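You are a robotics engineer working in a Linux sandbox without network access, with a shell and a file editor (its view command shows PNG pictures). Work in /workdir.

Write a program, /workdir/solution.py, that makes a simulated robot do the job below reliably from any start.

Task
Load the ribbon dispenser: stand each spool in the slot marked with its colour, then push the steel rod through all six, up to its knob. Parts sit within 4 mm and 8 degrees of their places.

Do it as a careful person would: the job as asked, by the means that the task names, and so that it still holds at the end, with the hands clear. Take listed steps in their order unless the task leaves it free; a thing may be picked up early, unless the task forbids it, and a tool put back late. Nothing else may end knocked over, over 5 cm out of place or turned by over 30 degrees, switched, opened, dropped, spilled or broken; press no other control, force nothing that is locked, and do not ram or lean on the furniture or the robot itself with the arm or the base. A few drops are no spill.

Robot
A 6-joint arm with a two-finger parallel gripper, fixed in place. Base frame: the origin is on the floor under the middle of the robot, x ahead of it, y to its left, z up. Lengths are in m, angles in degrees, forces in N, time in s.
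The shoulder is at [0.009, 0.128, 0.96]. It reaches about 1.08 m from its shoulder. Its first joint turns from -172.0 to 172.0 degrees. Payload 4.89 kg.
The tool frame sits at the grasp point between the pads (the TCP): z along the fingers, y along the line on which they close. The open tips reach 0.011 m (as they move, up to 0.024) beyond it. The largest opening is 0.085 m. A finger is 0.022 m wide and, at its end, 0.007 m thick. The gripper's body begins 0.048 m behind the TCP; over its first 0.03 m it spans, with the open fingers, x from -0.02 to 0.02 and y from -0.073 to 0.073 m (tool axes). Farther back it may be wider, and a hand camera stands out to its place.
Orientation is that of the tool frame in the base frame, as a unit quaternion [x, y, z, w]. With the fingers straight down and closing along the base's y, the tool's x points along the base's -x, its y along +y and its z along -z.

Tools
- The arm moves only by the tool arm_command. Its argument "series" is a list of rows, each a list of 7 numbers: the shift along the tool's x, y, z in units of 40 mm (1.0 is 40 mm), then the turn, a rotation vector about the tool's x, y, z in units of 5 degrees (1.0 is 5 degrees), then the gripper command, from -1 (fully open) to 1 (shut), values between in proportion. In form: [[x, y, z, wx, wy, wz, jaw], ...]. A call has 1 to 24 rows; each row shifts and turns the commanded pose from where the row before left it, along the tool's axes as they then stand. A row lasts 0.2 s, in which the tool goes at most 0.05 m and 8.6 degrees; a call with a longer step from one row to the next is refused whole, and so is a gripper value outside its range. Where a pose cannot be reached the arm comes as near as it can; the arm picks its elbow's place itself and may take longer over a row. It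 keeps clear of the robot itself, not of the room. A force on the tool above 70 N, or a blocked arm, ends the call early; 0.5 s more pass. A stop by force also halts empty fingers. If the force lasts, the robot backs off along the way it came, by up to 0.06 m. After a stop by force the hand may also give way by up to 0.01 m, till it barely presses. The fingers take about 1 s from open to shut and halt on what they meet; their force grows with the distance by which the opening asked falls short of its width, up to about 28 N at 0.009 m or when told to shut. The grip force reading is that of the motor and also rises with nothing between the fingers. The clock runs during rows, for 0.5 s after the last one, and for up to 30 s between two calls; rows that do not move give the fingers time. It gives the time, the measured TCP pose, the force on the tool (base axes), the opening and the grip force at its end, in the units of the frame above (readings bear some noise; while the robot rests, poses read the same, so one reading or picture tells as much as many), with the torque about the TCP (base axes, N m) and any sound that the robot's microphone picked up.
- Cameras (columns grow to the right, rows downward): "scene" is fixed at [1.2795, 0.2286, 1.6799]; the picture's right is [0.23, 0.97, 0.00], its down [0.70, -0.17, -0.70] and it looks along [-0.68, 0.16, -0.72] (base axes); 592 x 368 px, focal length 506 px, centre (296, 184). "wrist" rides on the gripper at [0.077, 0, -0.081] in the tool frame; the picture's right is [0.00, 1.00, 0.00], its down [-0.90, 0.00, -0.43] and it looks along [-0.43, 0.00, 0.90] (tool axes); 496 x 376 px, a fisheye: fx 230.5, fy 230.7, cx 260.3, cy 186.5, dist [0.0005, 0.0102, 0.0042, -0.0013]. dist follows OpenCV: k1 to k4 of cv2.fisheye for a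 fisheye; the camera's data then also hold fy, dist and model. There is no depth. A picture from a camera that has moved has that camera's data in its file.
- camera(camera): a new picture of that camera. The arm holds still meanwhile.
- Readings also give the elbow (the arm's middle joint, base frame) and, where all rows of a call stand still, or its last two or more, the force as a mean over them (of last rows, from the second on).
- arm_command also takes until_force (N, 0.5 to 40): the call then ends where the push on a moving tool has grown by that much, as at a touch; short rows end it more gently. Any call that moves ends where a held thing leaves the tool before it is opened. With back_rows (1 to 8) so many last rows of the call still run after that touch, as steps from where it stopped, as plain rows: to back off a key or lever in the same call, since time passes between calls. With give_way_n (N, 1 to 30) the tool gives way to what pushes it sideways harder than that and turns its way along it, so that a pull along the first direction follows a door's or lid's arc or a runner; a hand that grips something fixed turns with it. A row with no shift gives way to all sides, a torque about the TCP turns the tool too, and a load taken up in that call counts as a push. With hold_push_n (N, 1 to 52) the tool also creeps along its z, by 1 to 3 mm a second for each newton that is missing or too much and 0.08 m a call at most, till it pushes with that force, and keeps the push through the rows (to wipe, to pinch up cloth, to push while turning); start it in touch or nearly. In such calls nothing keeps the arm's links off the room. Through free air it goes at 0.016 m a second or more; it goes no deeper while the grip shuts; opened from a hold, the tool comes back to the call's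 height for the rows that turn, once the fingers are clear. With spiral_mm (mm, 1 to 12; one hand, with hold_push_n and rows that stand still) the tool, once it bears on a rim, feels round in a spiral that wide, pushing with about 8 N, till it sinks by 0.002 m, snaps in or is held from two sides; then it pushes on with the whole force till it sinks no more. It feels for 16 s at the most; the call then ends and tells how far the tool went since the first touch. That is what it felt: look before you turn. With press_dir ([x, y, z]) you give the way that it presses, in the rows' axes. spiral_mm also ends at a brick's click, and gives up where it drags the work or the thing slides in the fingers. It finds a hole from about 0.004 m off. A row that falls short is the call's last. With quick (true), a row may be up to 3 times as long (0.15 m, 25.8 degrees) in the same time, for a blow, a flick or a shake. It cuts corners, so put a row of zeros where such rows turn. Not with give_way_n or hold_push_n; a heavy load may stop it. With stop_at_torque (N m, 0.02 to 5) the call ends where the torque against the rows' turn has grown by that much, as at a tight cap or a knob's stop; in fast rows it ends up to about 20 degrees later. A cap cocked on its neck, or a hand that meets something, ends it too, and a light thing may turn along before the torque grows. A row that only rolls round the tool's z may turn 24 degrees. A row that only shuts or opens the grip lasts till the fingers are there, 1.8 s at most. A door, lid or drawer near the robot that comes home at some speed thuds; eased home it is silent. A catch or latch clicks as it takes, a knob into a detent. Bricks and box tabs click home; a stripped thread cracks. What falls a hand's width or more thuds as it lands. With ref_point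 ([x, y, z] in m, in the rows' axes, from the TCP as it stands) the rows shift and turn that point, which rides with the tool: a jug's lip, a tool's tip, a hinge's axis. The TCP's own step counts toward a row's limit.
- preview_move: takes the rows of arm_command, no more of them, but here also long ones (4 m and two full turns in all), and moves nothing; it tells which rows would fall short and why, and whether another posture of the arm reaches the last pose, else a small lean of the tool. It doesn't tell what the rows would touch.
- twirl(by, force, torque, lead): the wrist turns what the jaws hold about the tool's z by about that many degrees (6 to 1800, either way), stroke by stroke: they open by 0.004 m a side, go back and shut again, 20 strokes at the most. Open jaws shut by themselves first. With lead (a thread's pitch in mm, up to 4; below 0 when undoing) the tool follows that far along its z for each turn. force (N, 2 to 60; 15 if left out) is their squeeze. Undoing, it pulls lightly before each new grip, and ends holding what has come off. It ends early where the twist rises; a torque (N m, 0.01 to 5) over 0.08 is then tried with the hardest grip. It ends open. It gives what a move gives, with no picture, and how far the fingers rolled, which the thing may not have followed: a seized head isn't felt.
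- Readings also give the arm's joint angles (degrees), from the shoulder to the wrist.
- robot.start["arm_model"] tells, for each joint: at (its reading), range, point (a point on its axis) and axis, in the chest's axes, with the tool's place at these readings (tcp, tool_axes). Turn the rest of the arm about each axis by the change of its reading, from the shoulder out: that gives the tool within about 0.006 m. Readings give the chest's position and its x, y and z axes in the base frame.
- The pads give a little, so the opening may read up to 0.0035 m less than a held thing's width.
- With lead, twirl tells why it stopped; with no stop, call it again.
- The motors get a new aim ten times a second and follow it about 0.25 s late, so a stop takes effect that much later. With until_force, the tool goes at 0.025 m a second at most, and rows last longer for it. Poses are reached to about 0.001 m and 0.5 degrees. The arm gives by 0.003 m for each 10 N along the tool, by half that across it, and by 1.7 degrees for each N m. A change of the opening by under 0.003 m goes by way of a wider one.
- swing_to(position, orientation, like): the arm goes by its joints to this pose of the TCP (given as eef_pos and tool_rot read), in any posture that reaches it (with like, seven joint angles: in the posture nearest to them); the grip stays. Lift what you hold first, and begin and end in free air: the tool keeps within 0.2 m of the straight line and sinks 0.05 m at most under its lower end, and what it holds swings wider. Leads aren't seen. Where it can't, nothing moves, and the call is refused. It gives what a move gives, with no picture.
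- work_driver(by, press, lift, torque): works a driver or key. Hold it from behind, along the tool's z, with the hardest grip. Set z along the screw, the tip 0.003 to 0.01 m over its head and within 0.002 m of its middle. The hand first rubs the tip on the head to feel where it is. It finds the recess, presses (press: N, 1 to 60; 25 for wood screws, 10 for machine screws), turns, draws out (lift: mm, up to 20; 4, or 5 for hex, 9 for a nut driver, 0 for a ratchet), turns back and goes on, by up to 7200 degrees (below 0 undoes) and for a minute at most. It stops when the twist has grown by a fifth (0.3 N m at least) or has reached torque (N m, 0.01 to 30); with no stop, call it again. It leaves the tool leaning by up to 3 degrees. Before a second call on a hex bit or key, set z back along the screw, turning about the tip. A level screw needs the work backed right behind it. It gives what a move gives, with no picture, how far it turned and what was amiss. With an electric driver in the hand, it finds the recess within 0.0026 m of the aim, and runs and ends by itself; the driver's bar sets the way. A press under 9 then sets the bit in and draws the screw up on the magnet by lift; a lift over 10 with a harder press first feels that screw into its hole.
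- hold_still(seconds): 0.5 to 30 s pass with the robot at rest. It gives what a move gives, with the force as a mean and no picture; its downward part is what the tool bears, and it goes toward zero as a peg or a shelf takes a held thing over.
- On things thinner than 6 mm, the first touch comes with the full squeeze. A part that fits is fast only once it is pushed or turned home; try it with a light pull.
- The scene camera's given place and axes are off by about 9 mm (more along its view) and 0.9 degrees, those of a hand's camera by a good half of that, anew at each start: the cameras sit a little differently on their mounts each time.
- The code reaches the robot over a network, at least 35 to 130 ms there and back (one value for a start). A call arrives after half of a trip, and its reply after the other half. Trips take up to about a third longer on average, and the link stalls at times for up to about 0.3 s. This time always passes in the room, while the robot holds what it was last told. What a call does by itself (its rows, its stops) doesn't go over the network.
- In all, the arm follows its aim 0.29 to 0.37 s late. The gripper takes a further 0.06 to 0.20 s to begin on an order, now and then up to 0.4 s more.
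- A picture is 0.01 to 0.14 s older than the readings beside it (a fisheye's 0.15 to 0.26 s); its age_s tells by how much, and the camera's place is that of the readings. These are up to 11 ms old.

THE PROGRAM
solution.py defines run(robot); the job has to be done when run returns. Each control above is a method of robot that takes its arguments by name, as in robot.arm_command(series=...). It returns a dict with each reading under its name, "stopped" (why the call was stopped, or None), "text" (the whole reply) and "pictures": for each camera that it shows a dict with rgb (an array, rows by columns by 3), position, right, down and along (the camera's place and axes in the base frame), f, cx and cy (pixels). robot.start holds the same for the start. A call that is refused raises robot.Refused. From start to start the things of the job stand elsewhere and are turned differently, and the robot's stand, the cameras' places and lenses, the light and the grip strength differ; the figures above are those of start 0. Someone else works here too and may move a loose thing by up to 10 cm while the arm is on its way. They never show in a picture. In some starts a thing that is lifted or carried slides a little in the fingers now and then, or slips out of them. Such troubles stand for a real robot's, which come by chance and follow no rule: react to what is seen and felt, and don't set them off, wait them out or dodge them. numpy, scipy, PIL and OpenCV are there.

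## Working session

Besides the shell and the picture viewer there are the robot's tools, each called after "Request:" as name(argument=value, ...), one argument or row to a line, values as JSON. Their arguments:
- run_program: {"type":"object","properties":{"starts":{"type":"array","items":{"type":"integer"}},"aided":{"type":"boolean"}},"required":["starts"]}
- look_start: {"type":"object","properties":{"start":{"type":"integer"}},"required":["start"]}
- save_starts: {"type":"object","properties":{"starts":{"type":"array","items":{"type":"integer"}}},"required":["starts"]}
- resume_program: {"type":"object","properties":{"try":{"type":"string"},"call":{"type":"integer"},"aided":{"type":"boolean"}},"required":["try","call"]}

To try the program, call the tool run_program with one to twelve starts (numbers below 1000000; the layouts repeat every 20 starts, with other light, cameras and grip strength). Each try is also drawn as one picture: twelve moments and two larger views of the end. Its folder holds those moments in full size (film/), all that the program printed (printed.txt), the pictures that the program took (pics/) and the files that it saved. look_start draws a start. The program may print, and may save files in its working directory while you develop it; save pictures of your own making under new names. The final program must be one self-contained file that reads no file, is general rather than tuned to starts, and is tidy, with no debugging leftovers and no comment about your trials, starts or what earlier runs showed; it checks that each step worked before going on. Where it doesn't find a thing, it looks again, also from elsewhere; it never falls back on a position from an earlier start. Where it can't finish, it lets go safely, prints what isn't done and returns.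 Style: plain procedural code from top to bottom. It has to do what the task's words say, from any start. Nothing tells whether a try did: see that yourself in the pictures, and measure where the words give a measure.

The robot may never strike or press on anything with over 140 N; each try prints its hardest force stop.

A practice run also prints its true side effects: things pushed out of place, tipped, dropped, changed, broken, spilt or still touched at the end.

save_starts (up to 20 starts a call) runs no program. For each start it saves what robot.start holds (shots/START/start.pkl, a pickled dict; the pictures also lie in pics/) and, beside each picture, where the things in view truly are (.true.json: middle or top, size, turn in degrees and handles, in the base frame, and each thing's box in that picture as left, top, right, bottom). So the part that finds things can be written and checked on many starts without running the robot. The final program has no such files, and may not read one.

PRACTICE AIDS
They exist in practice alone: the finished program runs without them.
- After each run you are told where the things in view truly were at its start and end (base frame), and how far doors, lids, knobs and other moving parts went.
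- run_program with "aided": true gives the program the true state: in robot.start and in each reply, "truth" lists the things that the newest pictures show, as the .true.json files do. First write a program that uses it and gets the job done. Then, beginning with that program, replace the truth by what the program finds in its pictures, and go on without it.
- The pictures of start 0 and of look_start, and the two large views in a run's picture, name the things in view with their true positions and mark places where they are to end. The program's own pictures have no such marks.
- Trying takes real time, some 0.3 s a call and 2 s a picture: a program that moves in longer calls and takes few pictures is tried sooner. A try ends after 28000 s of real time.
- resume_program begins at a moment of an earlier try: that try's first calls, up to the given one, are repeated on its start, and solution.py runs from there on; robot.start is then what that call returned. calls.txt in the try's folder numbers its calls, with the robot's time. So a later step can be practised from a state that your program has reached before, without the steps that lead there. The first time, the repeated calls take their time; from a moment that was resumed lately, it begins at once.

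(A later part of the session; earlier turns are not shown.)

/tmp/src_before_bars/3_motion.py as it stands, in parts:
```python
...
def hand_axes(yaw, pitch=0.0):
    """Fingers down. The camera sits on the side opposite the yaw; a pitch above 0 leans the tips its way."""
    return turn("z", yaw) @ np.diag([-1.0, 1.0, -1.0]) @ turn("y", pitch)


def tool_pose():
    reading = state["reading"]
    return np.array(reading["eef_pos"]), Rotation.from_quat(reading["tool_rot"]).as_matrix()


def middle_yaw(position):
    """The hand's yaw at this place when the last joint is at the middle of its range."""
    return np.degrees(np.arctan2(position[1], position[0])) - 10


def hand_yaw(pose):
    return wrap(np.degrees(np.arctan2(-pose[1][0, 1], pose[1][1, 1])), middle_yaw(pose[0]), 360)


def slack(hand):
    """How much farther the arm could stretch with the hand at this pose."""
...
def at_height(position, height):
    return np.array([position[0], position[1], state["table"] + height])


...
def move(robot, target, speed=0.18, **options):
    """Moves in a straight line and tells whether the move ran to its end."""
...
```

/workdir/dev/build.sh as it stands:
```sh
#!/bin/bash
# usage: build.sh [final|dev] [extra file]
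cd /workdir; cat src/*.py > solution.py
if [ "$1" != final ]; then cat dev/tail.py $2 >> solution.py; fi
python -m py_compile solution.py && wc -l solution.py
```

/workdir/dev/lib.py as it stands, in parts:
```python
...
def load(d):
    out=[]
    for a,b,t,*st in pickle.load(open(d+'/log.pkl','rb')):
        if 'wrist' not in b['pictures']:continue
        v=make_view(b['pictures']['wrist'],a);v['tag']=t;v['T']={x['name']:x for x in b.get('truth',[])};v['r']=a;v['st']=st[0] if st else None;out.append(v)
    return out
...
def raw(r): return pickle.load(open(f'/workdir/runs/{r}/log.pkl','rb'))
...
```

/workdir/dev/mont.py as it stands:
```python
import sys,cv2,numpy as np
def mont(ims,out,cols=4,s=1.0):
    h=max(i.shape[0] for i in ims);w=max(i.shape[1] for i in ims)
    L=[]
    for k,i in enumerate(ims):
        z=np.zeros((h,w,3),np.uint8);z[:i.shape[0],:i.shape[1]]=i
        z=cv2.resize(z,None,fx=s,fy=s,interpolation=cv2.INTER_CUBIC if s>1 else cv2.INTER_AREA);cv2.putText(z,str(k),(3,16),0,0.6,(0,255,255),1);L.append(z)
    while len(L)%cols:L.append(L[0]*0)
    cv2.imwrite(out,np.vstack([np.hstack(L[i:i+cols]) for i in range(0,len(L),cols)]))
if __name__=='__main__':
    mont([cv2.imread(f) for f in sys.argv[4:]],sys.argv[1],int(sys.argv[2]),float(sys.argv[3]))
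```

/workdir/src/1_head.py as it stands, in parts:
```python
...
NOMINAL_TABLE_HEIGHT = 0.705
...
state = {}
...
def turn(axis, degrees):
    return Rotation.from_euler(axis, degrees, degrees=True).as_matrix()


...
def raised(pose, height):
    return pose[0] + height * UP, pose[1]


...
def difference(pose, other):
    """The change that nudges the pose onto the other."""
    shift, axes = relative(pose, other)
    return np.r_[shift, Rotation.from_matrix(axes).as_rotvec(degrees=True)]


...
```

```bash
cd /workdir && sed -n '221,229p;258,266p;292,298p' runs/035_start66/out.txt | cut -c1-200; grep -n "" runs/035_start66/calls.txt | awk -F'[ :]+' '{print}' | grep -E " 3[45][0-9]\.[0-9]| 4[56][0-9]\.[0-9]" | cut -c1-330 | head -20
```

```text
  choose_hand() [grasp_spool<load_spool<do_job] -> (<[478.1 703.7 724.9] -44.4 52.0>, <[483.1 698.6 714.4] 43.3 89.3>) 0.4s 
t349.9 move<travel<lower n24 [471.8 700.6 823.1] err[-7.2 -3.9  3.2] F[-0.2, 0.4, -0.1] gap69.4 
t350.9 move<travel<lower n1 [471.6 700.4 823.4] err[-7.4 -4.1  3.5] F[-0.09, 0.06, 0.09] gap69.4 
t352.1 move<lower<grip n24 [470.3 697.7 818.6] err[-7.8 -6.  93.7] F[0.6, -0.8, -0.1] gap69.4 
t353.1 move<lower<grip n1 [470.4 697.8 818.3] err[-7.7 -5.9 93.4] F[-0.11, -0.11, -0.52] gap69.4 
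t354.1 set_opening<release<grip n1 [470.4 697.8 818.3] err F[-0.07, -0.06, -0.05] gap69.4 
t355.6 move<release<grip n8 [470.2 697.4 833.4] err[-1.6 -3.6 -5.5] F[-0.3, -0.2, -0.3] gap69.4 
  grip() [grasp_spool<load_spool<do_job] -> False 0.0s <[ 0.   0.  12.5] 176.5 89.7>
  grasp_spool() [load_spool<do_job] -> False 0.5s 
t405.4 move<lower<grip n24 [484.5 698.6 727.7] err[ 1.3 -0.   1.5] F[0.08, 0.0, 0.09] gap69.4 
t407.4 set_opening<grip<grasp_spool n1 [484.4 699.4 728.9] err F[-0.31, 0.75, 1.72] gap0.0 
t409.4 set_opening<release<grip n1 [484.6 698.5 727.6] err F[0.12, -0.03, 1.15] gap69.6 
t411.8 move<release<grip n8 [489.5 700.1 749.2] err[2.2 0.4 0.8] F[0.05, -0.04, 0.11] gap69.6 
  grip() [grasp_spool<load_spool<do_job] -> False 0.0s <[ 1.4 -0.  14.8] -33.2 89.7>
t414.8 move<rise<grasp_spool n11 [487.4 700.9 820.6] err[-0.2  1.1  0.7] F[-0.09, 0.22, 0.19] gap69.6 
  grasp_spool() [load_spool<do_job] -> False 0.4s 
t418.8 move<travel<look_at n16 [483.6 678.7 980.9] err[1.1 0.6 1. ] F[-0.05, 0.08, -0.18] gap69.6 
PIC 31 look<look_at<overviews
  choose_hand() [grasp_spool<load_spool<do_job] -> (<[515.3 712.9 724.9] -29.0 52.0>, <[521.4 709.4 714.3] 58.4 89.6>) 0.3s 
t461.6 move<travel<lower n24 [508.9 710.9 826.5] err[-6.7 -2.6  6.6] F[-0.2, 0.5, 0.4] gap69.6 
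t462.9 move<travel<lower n3 [507.9 710.1 826.4] err[-7.7 -3.4  6.5] F[0.2, 0.11, -0.03] gap69.6 
t463.9 set_opening<release<grip n1 [508.  710.1 826.4] err F[-0.15, 0.19, 0.26] gap69.6 
t465.3 move<release<grip n8 [508.  710.3 834.7] err[ -2.8  -3.2 -12.5] F[0.2, -0.3, -0.3] gap69.6 
  grip() [grasp_spool<load_spool<do_job] -> False 0.0s <[ 1.4 -0.  14.8] -33.2 89.7>
  grasp_spool() [load_spool<do_job] -> False 0.4s 
85:85 349.9 s arm_command
86:86 350.9 s arm_command
87:87 352.1 s arm_command
88:88 353.1 s arm_command
89:89 354.1 s arm_command
90:90 355.6 s arm_command
91:91 358.4 s arm_command
92:92 358.5 s camera
107:107 451.2 s arm_command
108:108 451.3 s camera
109:109 461.6 s arm_command
110:110 462.9 s arm_command
111:111 463.9 s arm_command
112:112 465.3 s arm_command
113:113 468.3 s arm_command
114:114 468.4 s camera
```

View /workdir/runs/035_start66/film.png

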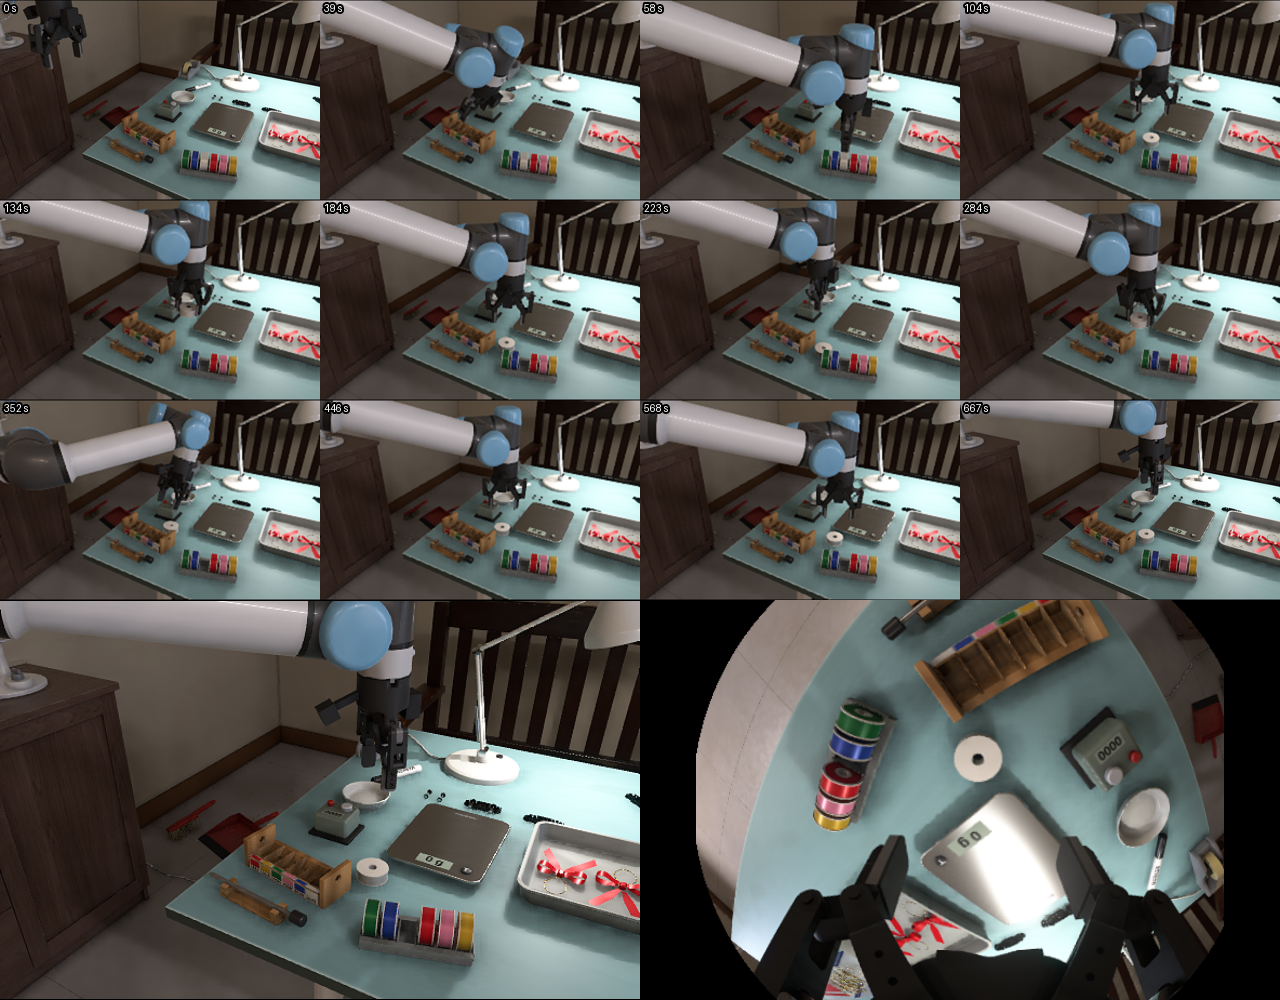

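```bash
cd /workdir && cat > /tmp/t13.py <<'E'
exec(open('/workdir/dev/lib.py').read())
L=raw('035_start66');st=L[-1][3];state.update(st);print(state['base'])
for h in state['failed grips']:
    print(h[0],round(hand_yaw(h)),h[1][:,2],[round(slack(raised(h,z)),3) for z in (0,.07,.095)])
s=pickle.load(open('/workdir/shots/200/start.pkl','rb'));print(s['arm_model']['range'])
E
OMP_NUM_THREADS=1 python /tmp/t13.py
```

```text
[0.06 0.   0.96]
[0.48 0.7  0.72] 135 [ 0.55 -0.56 -0.62] [np.float64(0.031), np.float64(0.032), np.float64(0.031)]
[0.48 0.7  0.73] 15 [-0.01 -0.01 -1.  ] [np.float64(0.109), np.float64(0.104), np.float64(0.101)]
[0.52 0.71 0.72] 150 [ 0.68 -0.39 -0.62] [np.float64(0.065), np.float64(0.069), np.float64(0.069)]
[0.58 0.68 0.73] 134 [ 0.55 -0.57 -0.61] [np.float64(0.015), np.float64(0.017), np.float64(0.016)]
[[-170.0, 170.0], [-95.0, 112.0], [0.0, 0.0], [2.0, 164.0], [-66.0, 273.0], [-170.0, 170.0], [-175.0, 175.0]]
```

```bash
cd /workdir && cat > /tmp/x.py <<'E'
def _run(robot):
    state.update({"reading": robot.start, "opening": 0.069, "mount": np.zeros(6), "table": NOMINAL_TABLE_HEIGHT})
    state.update(aim=tool_pose(), moves=12, base=np.add(robot.start["chest position"], robot.start["arm_model"]["point"][0]))
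    f=open('prev.txt','w')
    for place in ((.52,.68),(.35,.45)):
        move(robot,(at_height(place,.115),hand_axes(30)))
        for lean in (-55,-40,27):
            for yaw in range(-120,211,30):
                target=(at_height(place,.035),hand_axes(yaw,lean));start=state['aim']
                shift, swing = target[0] - start[0], hand_yaw(target) - hand_yaw(start)
                ln = Rotation.from_matrix((turn("z", swing) @ start[1]).T @ target[1]).as_rotvec(degrees=True)
                rows=[];last=start
                for part in np.linspace(0,1,13)[1:]:
                    pose = (start[0] + part * shift, turn("z", part * swing) @ start[1] @ Rotation.from_rotvec(part * ln, degrees=True).as_matrix())
                    s=difference(last,pose);last=pose;rows.append([*map(float,s[:3]/.04),*map(float,s[3:]/5),-.6])
                r=robot.preview_move(series=rows)
                print(place,lean,round(hand_yaw(target)-middle_yaw(target[0])),round(slack(target),3),round(target[1][2,0],2),'|',{k:v for k,v in r.items()},file=f,flush=True)
E
dev/build.sh dev /tmp/x.py
```

```text
1426 solution.py
```

Request:
run_program(
  starts=[66],
  aided=true,
)

```text
start 66: the program ran to its end; ended at 14 s after 74 calls; force stops 0; side effects: none; picture: runs/036_start66/film.png
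truly, at the start (base frame, m): ribbon dispenser middle [0.44, 0.617, 0.733], turned -11.0 degrees; red spool middle [0.682, 0.576, 0.736], turned -73.0 degrees; gold spool middle [0.732, 0.591, 0.736], turned -73.0 degrees; green spool middle [0.607, 0.554, 0.736], turned -73.0 degrees; pink spool middle [0.707, 0.584, 0.736], turned -73.0 degrees; blue spool middle [0.632, 0.561, 0.736], turned -73.0 degrees; white spool middle [0.657, 0.569, 0.736], turned -73.0 degrees; steel rod middle [0.422, 0.521, 0.725], turned -97.0 degrees; rod rest middle [0.421, 0.52, 0.716], turned -7.0 degrees
truly, at the end (base frame, m): ribbon dispenser middle [0.44, 0.617, 0.733], turned -11.0 degrees; red spool middle [0.682, 0.576, 0.736], turned -73.0 degrees; gold spool middle [0.732, 0.591, 0.736], turned -73.0 degrees; green spool middle [0.607, 0.554, 0.736], turned -73.0 degrees; pink spool middle [0.707, 0.584, 0.736], turned -73.0 degrees; blue spool middle [0.632, 0.561, 0.736], turned -73.0 degrees; white spool middle [0.657, 0.569, 0.736], turned -73.0 degrees; steel rod middle [0.422, 0.521, 0.725], turned -97.0 degrees; rod rest middle [0.421, 0.52, 0.716], turned -7.0 degrees; tally counter middle [0.43, 0.78, 0.728], turned 180.0 degrees; tally counter clear key middle [0.41, 0.792, 0.755], slid to -0.0 (shut 0.0, open 0.005); spool holder middle [0.67, 0.572, 0.714], turned 17.0 degrees; tally counter count key middle [0.444, 0.792, 0.755], slid to -0.0 (shut 0.0, open 0.005)
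truly, parts that move: tally counter count key slides from 0 (shut) to 5 (open) mm: -0 at the start, -0 to -0 on the way, -0 at the end; tally counter clear key slides from 0 (shut) to 5 (open) mm: -0 at the start, -0 to -0 on the way, -0 at the end; kitchen scale tare button slides from 0 (shut) to 2 (open) mm: -0 at the start, -0 to -0 on the way, -0 at the end
```

```bash
cd /workdir && head -3 runs/036_start66/prev.txt | cut -c1-700; echo; sed "s/{.*'text': //" runs/036_start66/prev.txt | cut -c1-170
```

```text
(0.52, 0.68) -55 -163 -0.135 -0.82 | {'stopped': None, 'text': 'would fall short: row 9, 10, 11, 12 (row 9: joint 3 at its end (1 is at the shoulder); short by 0.006 m and 11.0 degrees; no clear posture reaches the last pose from here)', 'would fall short': 'row 9, 10, 11, 12 (row 9: joint 3 at its end (1 is at the shoulder); short by 0.006 m and 11.0 degrees; no clear posture reaches the last pose from here)', 'truth': [{'name': 'ribbon dispenser', 'centre': [0.44, 0.617, 0.733], 'size': [0.18, 0.068, 0.056], 'yaw': -11.0, 'tilt': 0, 'foot_top_z': [0.705, 0.761]}, {'name': 'red spool', 'centre': [0.682, 0.576, 0.736], 'size': [0.054, 0.054, 0.02], 'yaw': -73.0, 'tilt': 90, 'foot_top_z': [0.
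(0.52, 0.68) -55 -133 -0.1 -0.82 | {'stopped': None, 'text': 'would fall short: row 10, 11, 12 (row 10: joint 3 at its end (1 is at the shoulder); short by 0.004 m and 6.0 degrees; no clear posture reaches the last pose from here)', 'would fall short': 'row 10, 11, 12 (row 10: joint 3 at its end (1 is at the shoulder); short by 0.004 m and 6.0 degrees; no clear posture reaches the last pose from here)', 'truth': [{'name': 'ribbon dispenser', 'centre': [0.44, 0.617, 0.733], 'size': [0.18, 0.068, 0.056], 'yaw': -11.0, 'tilt': 0, 'foot_top_z': [0.705, 0.761]}, {'name': 'red spool', 'centre': [0.682, 0.576, 0.736], 'size': [0.054, 0.054, 0.02], 'yaw': -73.0, 'tilt': 90, 'foot_top_z': [0.708, 0.7
(0.52, 0.68) -55 -103 -0.016 -0.82 | {'stopped': None, 'text': 'would fall short: row 12 (row 12: joint 3 at its end (1 is at the shoulder); short by 0.003 m and 3.0 degrees; no clear posture reaches the last pose from here; it does with the tool turned by [24.0, 0.0, 17.0] degrees about the base axes)', 'would fall short': 'row 12 (row 12: joint 3 at its end (1 is at the shoulder); short by 0.003 m and 3.0 degrees; no clear posture reaches the last pose from here; it does with the tool turned by [24.0, 0.0, 17.0] degrees about the base axes)', 'truth': [{'name': 'ribbon dispenser', 'centre': [0.44, 0.617, 0.733], 'size': [0.18, 0.068, 0.056], 'yaw': -11.0, 'tilt': 0, 'foot_top_z': [0.705, 0

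(0.52, 0.68) -55 -163 -0.135 -0.82 | 'would fall short: row 9, 10, 11, 12 (row 9: joint 3 at its end (1 is at the shoulder); short by 0.006 m and 11.0 degrees; no clear p
(0.52, 0.68) -55 -133 -0.1 -0.82 | 'would fall short: row 10, 11, 12 (row 10: joint 3 at its end (1 is at the shoulder); short by 0.004 m and 6.0 degrees; no clear postur
(0.52, 0.68) -55 -103 -0.016 -0.82 | 'would fall short: row 12 (row 12: joint 3 at its end (1 is at the shoulder); short by 0.003 m and 3.0 degrees; no clear posture reac
(0.52, 0.68) -55 -73 0.093 -0.82 | 'every row is in reach', 'every row is in reach': '', 'truth': [{'name': 'ribbon dispenser', 'centre': [0.44, 0.617, 0.733], 'size': [0
(0.52, 0.68) -55 -43 0.165 -0.82 | 'every row is in reach', 'every row is in reach': '', 'truth': [{'name': 'ribbon dispenser', 'centre': [0.44, 0.617, 0.733], 'size': [0
(0.52, 0.68) -55 -13 0.221 -0.82 | 'every row is in reach', 'every row is in reach': '', 'truth': [{'name': 'ribbon dispenser', 'centre': [0.44, 0.617, 0.733], 'size': [0
(0.52, 0.68) -55 17 0.244 -0.82 | 'every row is in reach', 'every row is in reach': '', 'truth': [{'name': 'ribbon dispenser', 'centre': [0.44, 0.617, 0.733], 'size': [0.
(0.52, 0.68) -55 47 0.224 -0.82 | 'every row is in reach', 'every row is in reach': '', 'truth': [{'name': 'ribbon dispenser', 'centre': [0.44, 0.617, 0.733], 'size': [0.
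(0.52, 0.68) -55 77 0.167 -0.82 | 'every row is in reach', 'every row is in reach': '', 'truth': [{'name': 'ribbon dispenser', 'centre': [0.44, 0.617, 0.733], 'size': [0.
(0.52, 0.68) -55 107 0.053 -0.82 | 'every row is in reach', 'every row is in reach': '', 'truth': [{'name': 'ribbon dispenser', 'centre': [0.44, 0.617, 0.733], 'size': [0
(0.52, 0.68) -55 137 -0.053 -0.82 | 'would fall short: row 12 (row 12: joint 3 at its end (1 is at the shoulder); short by 0.007 m and 14.0 degrees; no clear posture reac
(0.52, 0.68) -55 167 -0.119 -0.82 | 'would fall short: row 10, 11, 12 (row 10: joint 3 at its end (1 is at the shoulder); short by 0.004 m and 7.0 degrees; no clear postu
(0.52, 0.68) -40 -163 -0.073 -0.64 | 'would fall short: row 10, 11, 12 (row 10: joint 3 at its end (1 is at the shoulder); short by 0.005 m and 9.0 degrees; no clear post
(0.52, 0.68) -40 -133 -0.045 -0.64 | 'would fall short: row 11, 12 (row 11: joint 3 at its end (1 is at the shoulder); short by 0.004 m and 5.0 degrees; no clear posture 
(0.52, 0.68) -40 -103 0.021 -0.64 | 'every row is in reach', 'every row is in reach': '', 'truth': [{'name': 'ribbon dispenser', 'centre': [0.44, 0.617, 0.733], 'size': [
(0.52, 0.68) -40 -73 0.102 -0.64 | 'every row is in reach', 'every row is in reach': '', 'truth': [{'name': 'ribbon dispenser', 'centre': [0.44, 0.617, 0.733], 'size': [0
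(0.52, 0.68) -40 -43 0.17 -0.64 | 'every row is in reach', 'every row is in reach': '', 'truth': [{'name': 'ribbon dispenser', 'centre': [0.44, 0.617, 0.733], 'size': [0.
(0.52, 0.68) -40 -13 0.217 -0.64 | 'every row is in reach', 'every row is in reach': '', 'truth': [{'name': 'ribbon dispenser', 'centre': [0.44, 0.617, 0.733], 'size': [0
(0.52, 0.68) -40 17 0.235 -0.64 | 'every row is in reach', 'every row is in reach': '', 'truth': [{'name': 'ribbon dispenser', 'centre': [0.44, 0.617, 0.733], 'size': [0.
(0.52, 0.68) -40 47 0.216 -0.64 | 'every row is in reach', 'every row is in reach': '', 'truth': [{'name': 'ribbon dispenser', 'centre': [0.44, 0.617, 0.733], 'size': [0.
(0.52, 0.68) -40 77 0.161 -0.64 | 'every row is in reach', 'every row is in reach': '', 'truth': [{'name': 'ribbon dispenser', 'centre': [0.44, 0.617, 0.733], 'size': [0.
(0.52, 0.68) -40 107 0.076 -0.64 | 'every row is in reach', 'every row is in reach': '', 'truth': [{'name': 'ribbon dispenser', 'centre': [0.44, 0.617, 0.733], 'size': [0
(0.52, 0.68) -40 137 -0.007 -0.64 | 'every row is in reach', 'every row is in reach': '', 'truth': [{'name': 'ribbon dispenser', 'centre': [0.44, 0.617, 0.733], 'size': [
(0.52, 0.68) -40 167 -0.06 -0.64 | 'would fall short: row 11, 12 (row 11: joint 3 at its end (1 is at the shoulder); short by 0.005 m and 9.0 degrees; no clear posture re
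(0.52, 0.68) 27 -163 0.206 0.45 | 'every row is in reach', 'every row is in reach': '', 'truth': [{'name': 'ribbon dispenser', 'centre': [0.44, 0.617, 0.733], 'size': [0.
(0.52, 0.68) 27 -133 0.191 0.45 | 'every row is in reach', 'every row is in reach': '', 'truth': [{'name': 'ribbon dispenser', 'centre': [0.44, 0.617, 0.733], 'size': [0.
(0.52, 0.68) 27 -103 0.149 0.45 | 'every row is in reach', 'every row is in reach': '', 'truth': [{'name': 'ribbon dispenser', 'centre': [0.44, 0.617, 0.733], 'size': [0.
(0.52, 0.68) 27 -73 0.09 0.45 | 'every row is in reach', 'every row is in reach': '', 'truth': [{'name': 'ribbon dispenser', 'centre': [0.44, 0.617, 0.733], 'size': [0.18
(0.52, 0.68) 27 -43 0.033 0.45 | 'every row is in reach', 'every row is in reach': '', 'truth': [{'name': 'ribbon dispenser', 'centre': [0.44, 0.617, 0.733], 'size': [0.1
(0.52, 0.68) 27 -13 -0.005 0.45 | 'every row is in reach', 'every row is in reach': '', 'truth': [{'name': 'ribbon dispenser', 'centre': [0.44, 0.617, 0.733], 'size': [0.
(0.52, 0.68) 27 17 -0.015 0.45 | 'would fall short: row 11, 12 (row 11: joint 3 at its end (1 is at the shoulder); short by 0.003 m and 2.0 degrees; no clear posture reac
(0.52, 0.68) 27 47 0.005 0.45 | 'every row is in reach', 'every row is in reach': '', 'truth': [{'name': 'ribbon dispenser', 'centre': [0.44, 0.617, 0.733], 'size': [0.18
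(0.52, 0.68) 27 77 0.051 0.45 | 'every row is in reach', 'every row is in reach': '', 'truth': [{'name': 'ribbon dispenser', 'centre': [0.44, 0.617, 0.733], 'size': [0.18
(0.52, 0.68) 27 107 0.107 0.45 | 'every row is in reach', 'every row is in reach': '', 'truth': [{'name': 'ribbon dispenser', 'centre': [0.44, 0.617, 0.733], 'size': [0.1
(0.52, 0.68) 27 137 0.159 0.45 | 'every row is in reach', 'every row is in reach': '', 'truth': [{'name': 'ribbon dispenser', 'centre': [0.44, 0.617, 0.733], 'size': [0.1
(0.52, 0.68) 27 167 0.194 0.45 | 'every row is in reach', 'every row is in reach': '', 'truth': [{'name': 'ribbon dispenser', 'centre': [0.44, 0.617, 0.733], 'size': [0.1
(0.35, 0.45) -55 -162 0.154 -0.82 | 'every row is in reach', 'every row is in reach': '', 'truth': [{'name': 'ribbon dispenser', 'centre': [0.44, 0.617, 0.733], 'size': [
(0.35, 0.45) -55 -132 0.185 -0.82 | 'every row is in reach', 'every row is in reach': '', 'truth': [{'name': 'ribbon dispenser', 'centre': [0.44, 0.617, 0.733], 'size': [
(0.35, 0.45) -55 -102 0.261 -0.82 | 'every row is in reach', 'every row is in reach': '', 'truth': [{'name': 'ribbon dispenser', 'centre': [0.44, 0.617, 0.733], 'size': [
(0.35, 0.45) -55 -72 0.365 -0.82 | 'every row is in reach', 'every row is in reach': '', 'truth': [{'name': 'ribbon dispenser', 'centre': [0.44, 0.617, 0.733], 'size': [0
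(0.35, 0.45) -55 -42 0.435 -0.82 | 'every row is in reach', 'every row is in reach': '', 'truth': [{'name': 'ribbon dispenser', 'centre': [0.44, 0.617, 0.733], 'size': [0
(0.35, 0.45) -55 -12 0.489 -0.82 | 'every row is in reach', 'every row is in reach': '', 'truth': [{'name': 'ribbon dispenser', 'centre': [0.44, 0.617, 0.733], 'size': [0
(0.35, 0.45) -55 18 0.522 -0.82 | 'every row is in reach', 'every row is in reach': '', 'truth': [{'name': 'ribbon dispenser', 'centre': [0.44, 0.617, 0.733], 'size': [0.
(0.35, 0.45) -55 48 0.519 -0.82 | 'every row is in reach', 'every row is in reach': '', 'truth': [{'name': 'ribbon dispenser', 'centre': [0.44, 0.617, 0.733], 'size': [0.
(0.35, 0.45) -55 78 0.45 -0.82 | 'every row is in reach', 'every row is in reach': '', 'truth': [{'name': 'ribbon dispenser', 'centre': [0.44, 0.617, 0.733], 'size': [0.1
(0.35, 0.45) -55 108 0.329 -0.82 | 'every row is in reach', 'every row is in reach': '', 'truth': [{'name': 'ribbon dispenser', 'centre': [0.44, 0.617, 0.733], 'size': [0
(0.35, 0.45) -55 138 0.23 -0.82 | 'every row is in reach', 'every row is in reach': '', 'truth': [{'name': 'ribbon dispenser', 'centre': [0.44, 0.617, 0.733], 'size': [0.
(0.35, 0.45) -55 168 0.17 -0.82 | 'every row is in reach', 'every row is in reach': '', 'truth': [{'name': 'ribbon dispenser', 'centre': [0.44, 0.617, 0.733], 'size': [0.
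(0.35, 0.45) -40 -162 0.216 -0.64 | 'every row is in reach', 'every row is in reach': '', 'truth': [{'name': 'ribbon dispenser', 'centre': [0.44, 0.617, 0.733], 'size': [
(0.35, 0.45) -40 -132 0.242 -0.64 | 'every row is in reach', 'every row is in reach': '', 'truth': [{'name': 'ribbon dispenser', 'centre': [0.44, 0.617, 0.733], 'size': [
(0.35, 0.45) -40 -102 0.303 -0.64 | 'every row is in reach', 'every row is in reach': '', 'truth': [{'name': 'ribbon dispenser', 'centre': [0.44, 0.617, 0.733], 'size': [
(0.35, 0.45) -40 -72 0.382 -0.64 | 'every row is in reach', 'every row is in reach': '', 'truth': [{'name': 'ribbon dispenser', 'centre': [0.44, 0.617, 0.733], 'size': [0
(0.35, 0.45) -40 -42 0.45 -0.64 | 'every row is in reach', 'every row is in reach': '', 'truth': [{'name': 'ribbon dispenser', 'centre': [0.44, 0.617, 0.733], 'size': [0.
(0.35, 0.45) -40 -12 0.5 -0.64 | 'every row is in reach', 'every row is in reach': '', 'truth': [{'name': 'ribbon dispenser', 'centre': [0.44, 0.617, 0.733], 'size': [0.1
(0.35, 0.45) -40 18 0.525 -0.64 | 'every row is in reach', 'every row is in reach': '', 'truth': [{'name': 'ribbon dispenser', 'centre': [0.44, 0.617, 0.733], 'size': [0.
(0.35, 0.45) -40 48 0.512 -0.64 | 'every row is in reach', 'every row is in reach': '', 'truth': [{'name': 'ribbon dispenser', 'centre': [0.44, 0.617, 0.733], 'size': [0.
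(0.35, 0.45) -40 78 0.45 -0.64 | 'every row is in reach', 'every row is in reach': '', 'truth': [{'name': 'ribbon dispenser', 'centre': [0.44, 0.617, 0.733], 'size': [0.1
(0.35, 0.45) -40 108 0.36 -0.64 | 'every row is in reach', 'every row is in reach': '', 'truth': [{'name': 'ribbon dispenser', 'centre': [0.44, 0.617, 0.733], 'size': [0.
(0.35, 0.45) -40 138 0.279 -0.64 | 'every row is in reach', 'every row is in reach': '', 'truth': [{'name': 'ribbon dispenser', 'centre': [0.44, 0.617, 0.733], 'size': [0
(0.35, 0.45) -40 168 0.229 -0.64 | 'every row is in reach', 'every row is in reach': '', 'truth': [{'name': 'ribbon dispenser', 'centre': [0.44, 0.617, 0.733], 'size': [0
(0.35, 0.45) 27 -162 0.5 0.45 | 'every row is in reach', 'every row is in reach': '', 'truth': [{'name': 'ribbon dispenser', 'centre': [0.44, 0.617, 0.733], 'size': [0.18
(0.35, 0.45) 27 -132 0.486 0.45 | 'every row is in reach', 'every row is in reach': '', 'truth': [{'name': 'ribbon dispenser', 'centre': [0.44, 0.617, 0.733], 'size': [0.
(0.35, 0.45) 27 -102 0.441 0.45 | 'every row is in reach', 'every row is in reach': '', 'truth': [{'name': 'ribbon dispenser', 'centre': [0.44, 0.617, 0.733], 'size': [0.
(0.35, 0.45) 27 -72 0.379 0.45 | 'every row is in reach', 'every row is in reach': '', 'truth': [{'name': 'ribbon dispenser', 'centre': [0.44, 0.617, 0.733], 'size': [0.1
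(0.35, 0.45) 27 -42 0.321 0.45 | 'every row is in reach', 'every row is in reach': '', 'truth': [{'name': 'ribbon dispenser', 'centre': [0.44, 0.617, 0.733], 'size': [0.1
(0.35, 0.45) 27 -12 0.284 0.45 | 'every row is in reach', 'every row is in reach': '', 'truth': [{'name': 'ribbon dispenser', 'centre': [0.44, 0.617, 0.733], 'size': [0.1
(0.35, 0.45) 27 18 0.274 0.45 | 'every row is in reach', 'every row is in reach': '', 'truth': [{'name': 'ribbon dispenser', 'centre': [0.44, 0.617, 0.733], 'size': [0.18
(0.35, 0.45) 27 48 0.293 0.45 | 'every row is in reach', 'every row is in reach': '', 'truth': [{'name': 'ribbon dispenser', 'centre': [0.44, 0.617, 0.733], 'size': [0.18
(0.35, 0.45) 27 78 0.336 0.45 | 'every row is in reach', 'every row is in reach': '', 'truth': [{'name': 'ribbon dispenser', 'centre': [0.44, 0.617, 0.733], 'size': [0.18
(0.35, 0.45) 27 108 0.392 0.45 | 'every row is in reach', 'every row is in reach': '', 'truth': [{'name': 'ribbon dispenser', 'centre': [0.44, 0.617, 0.733], 'size': [0.1
(0.35, 0.45) 27 138 0.445 0.45 | 'every row is in reach', 'every row is in reach': '', 'truth': [{'name': 'ribbon dispenser', 'centre': [0.44, 0.617, 0.733], 'size': [0.1
(0.35, 0.45) 27 168 0.484 0.45 | 'every row is in reach', 'every row is in reach': '', 'truth': [{'name': 'ribbon dispenser', 'centre': [0.44, 0.617, 0.733], 'size': [0.1
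```

```bash
cd /workdir && sed -i 's/for lean in (-55,-40,27)/for lean in (40,54,65)/; s/range(-120,211,30)/range(-130,220,15)/' /tmp/x.py && python - <<'E'
s=open('/tmp/x.py').read()
s=s[:s.index("                print(place")]+"                if slack(target)>0 and 'short' in r['text']: print(place,lean,round(hand_yaw(target)-middle_yaw(target[0])),round(slack(target),3),r['text'][18:110],file=f,flush=True)\n"
s=s.replace("((.52,.68),(.35,.45))","((.52,.68),(.6,.5),(.35,.45))")
open('/tmp/x.py','w').write(s)
E
dev/build.sh dev /tmp/x.py
```

```text
1426 solution.py
```

Request:
run_program(
  starts=[66],
  aided=true,
)

```text
start 66: the program ran to its end; ended at 29 s after 219 calls; force stops 0; side effects: none; picture: runs/037_start66/film.png
truly, at the start (base frame, m): ribbon dispenser middle [0.44, 0.617, 0.733], turned -11.0 degrees; red spool middle [0.682, 0.576, 0.736], turned -73.0 degrees; gold spool middle [0.732, 0.591, 0.736], turned -73.0 degrees; green spool middle [0.607, 0.554, 0.736], turned -73.0 degrees; pink spool middle [0.707, 0.584, 0.736], turned -73.0 degrees; blue spool middle [0.632, 0.561, 0.736], turned -73.0 degrees; white spool middle [0.657, 0.569, 0.736], turned -73.0 degrees; steel rod middle [0.422, 0.521, 0.725], turned -97.0 degrees; rod rest middle [0.421, 0.52, 0.716], turned -7.0 degrees
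truly, at the end (base frame, m): ribbon dispenser middle [0.44, 0.617, 0.733], turned -11.0 degrees; red spool middle [0.682, 0.576, 0.736], turned -73.0 degrees; gold spool middle [0.732, 0.591, 0.736], turned -73.0 degrees; green spool middle [0.607, 0.554, 0.736], turned -73.0 degrees; pink spool middle [0.707, 0.584, 0.736], turned -73.0 degrees; blue spool middle [0.632, 0.561, 0.736], turned -73.0 degrees; white spool middle [0.657, 0.569, 0.736], turned -73.0 degrees; steel rod middle [0.422, 0.521, 0.725], turned -97.0 degrees; rod rest middle [0.421, 0.52, 0.716], turned -7.0 degrees; tally counter middle [0.43, 0.78, 0.728], turned 180.0 degrees; tally counter clear key middle [0.41, 0.792, 0.755], slid to -0.0 (shut 0.0, open 0.005); spool holder middle [0.67, 0.572, 0.714], turned 17.0 degrees; tally counter count key middle [0.444, 0.792, 0.755], slid to -0.0 (shut 0.0, open 0.005)
truly, parts that move: tally counter count key slides from 0 (shut) to 5 (open) mm: -0 at the start, -0 to -0 on the way, -0 at the end; tally counter clear key slides from 0 (shut) to 5 (open) mm: -0 at the start, -0 to -0 on the way, -0 at the end; kitchen scale tare button slides from 0 (shut) to 2 (open) mm: -0 at the start, -0 to -0 on the way, -0 at the end
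```

```bash
cd /workdir && cat runs/037_start66/prev.txt
```

```text
(0.52, 0.68) 54 82 0.004 row 6, 7, 8, 9, 10, 11, 12 (row 6: joint 3 at its end (1 is at the shoulder); short by 0.003
(0.52, 0.68) 54 97 0.059 row 7, 8 (row 7: joint 3 at its end (1 is at the shoulder); short by 0.006 m and 10.0 degree
(0.52, 0.68) 65 -173 0.233 row 12 (row 12: joint 6 at its end (1 is at the shoulder); short by 0.002 m and 4.0 degrees;
(0.52, 0.68) 65 97 0.044 row 5, 6, 7, 8, 9, 10, 11 (row 5: joint 3 at its end (1 is at the shoulder); short by 0.004 
(0.52, 0.68) 65 112 0.1 row 5, 6, 7, 8, 12 (row 5: joint 3 at its end (1 is at the shoulder); short by 0.003 m and 3
(0.52, 0.68) 65 127 0.13 row 12 (row 12: the arm would meet the robot's body; short by 0.007 m and 13.0 degrees; anot
(0.6, 0.5) 65 125 0.208 row 12 (row 12: the arm would meet the robot's body; short by 0.007 m and 12.0 degrees; no c
(0.6, 0.5) 65 -175 0.312 row 12 (row 12: joint 6 at its end (1 is at the shoulder); short by 0.002 m and 4.0 degrees;
(0.35, 0.45) 65 128 0.397 row 12 (row 12: the arm would meet the robot's body; short by 0.005 m and 10.0 degrees; anot
```

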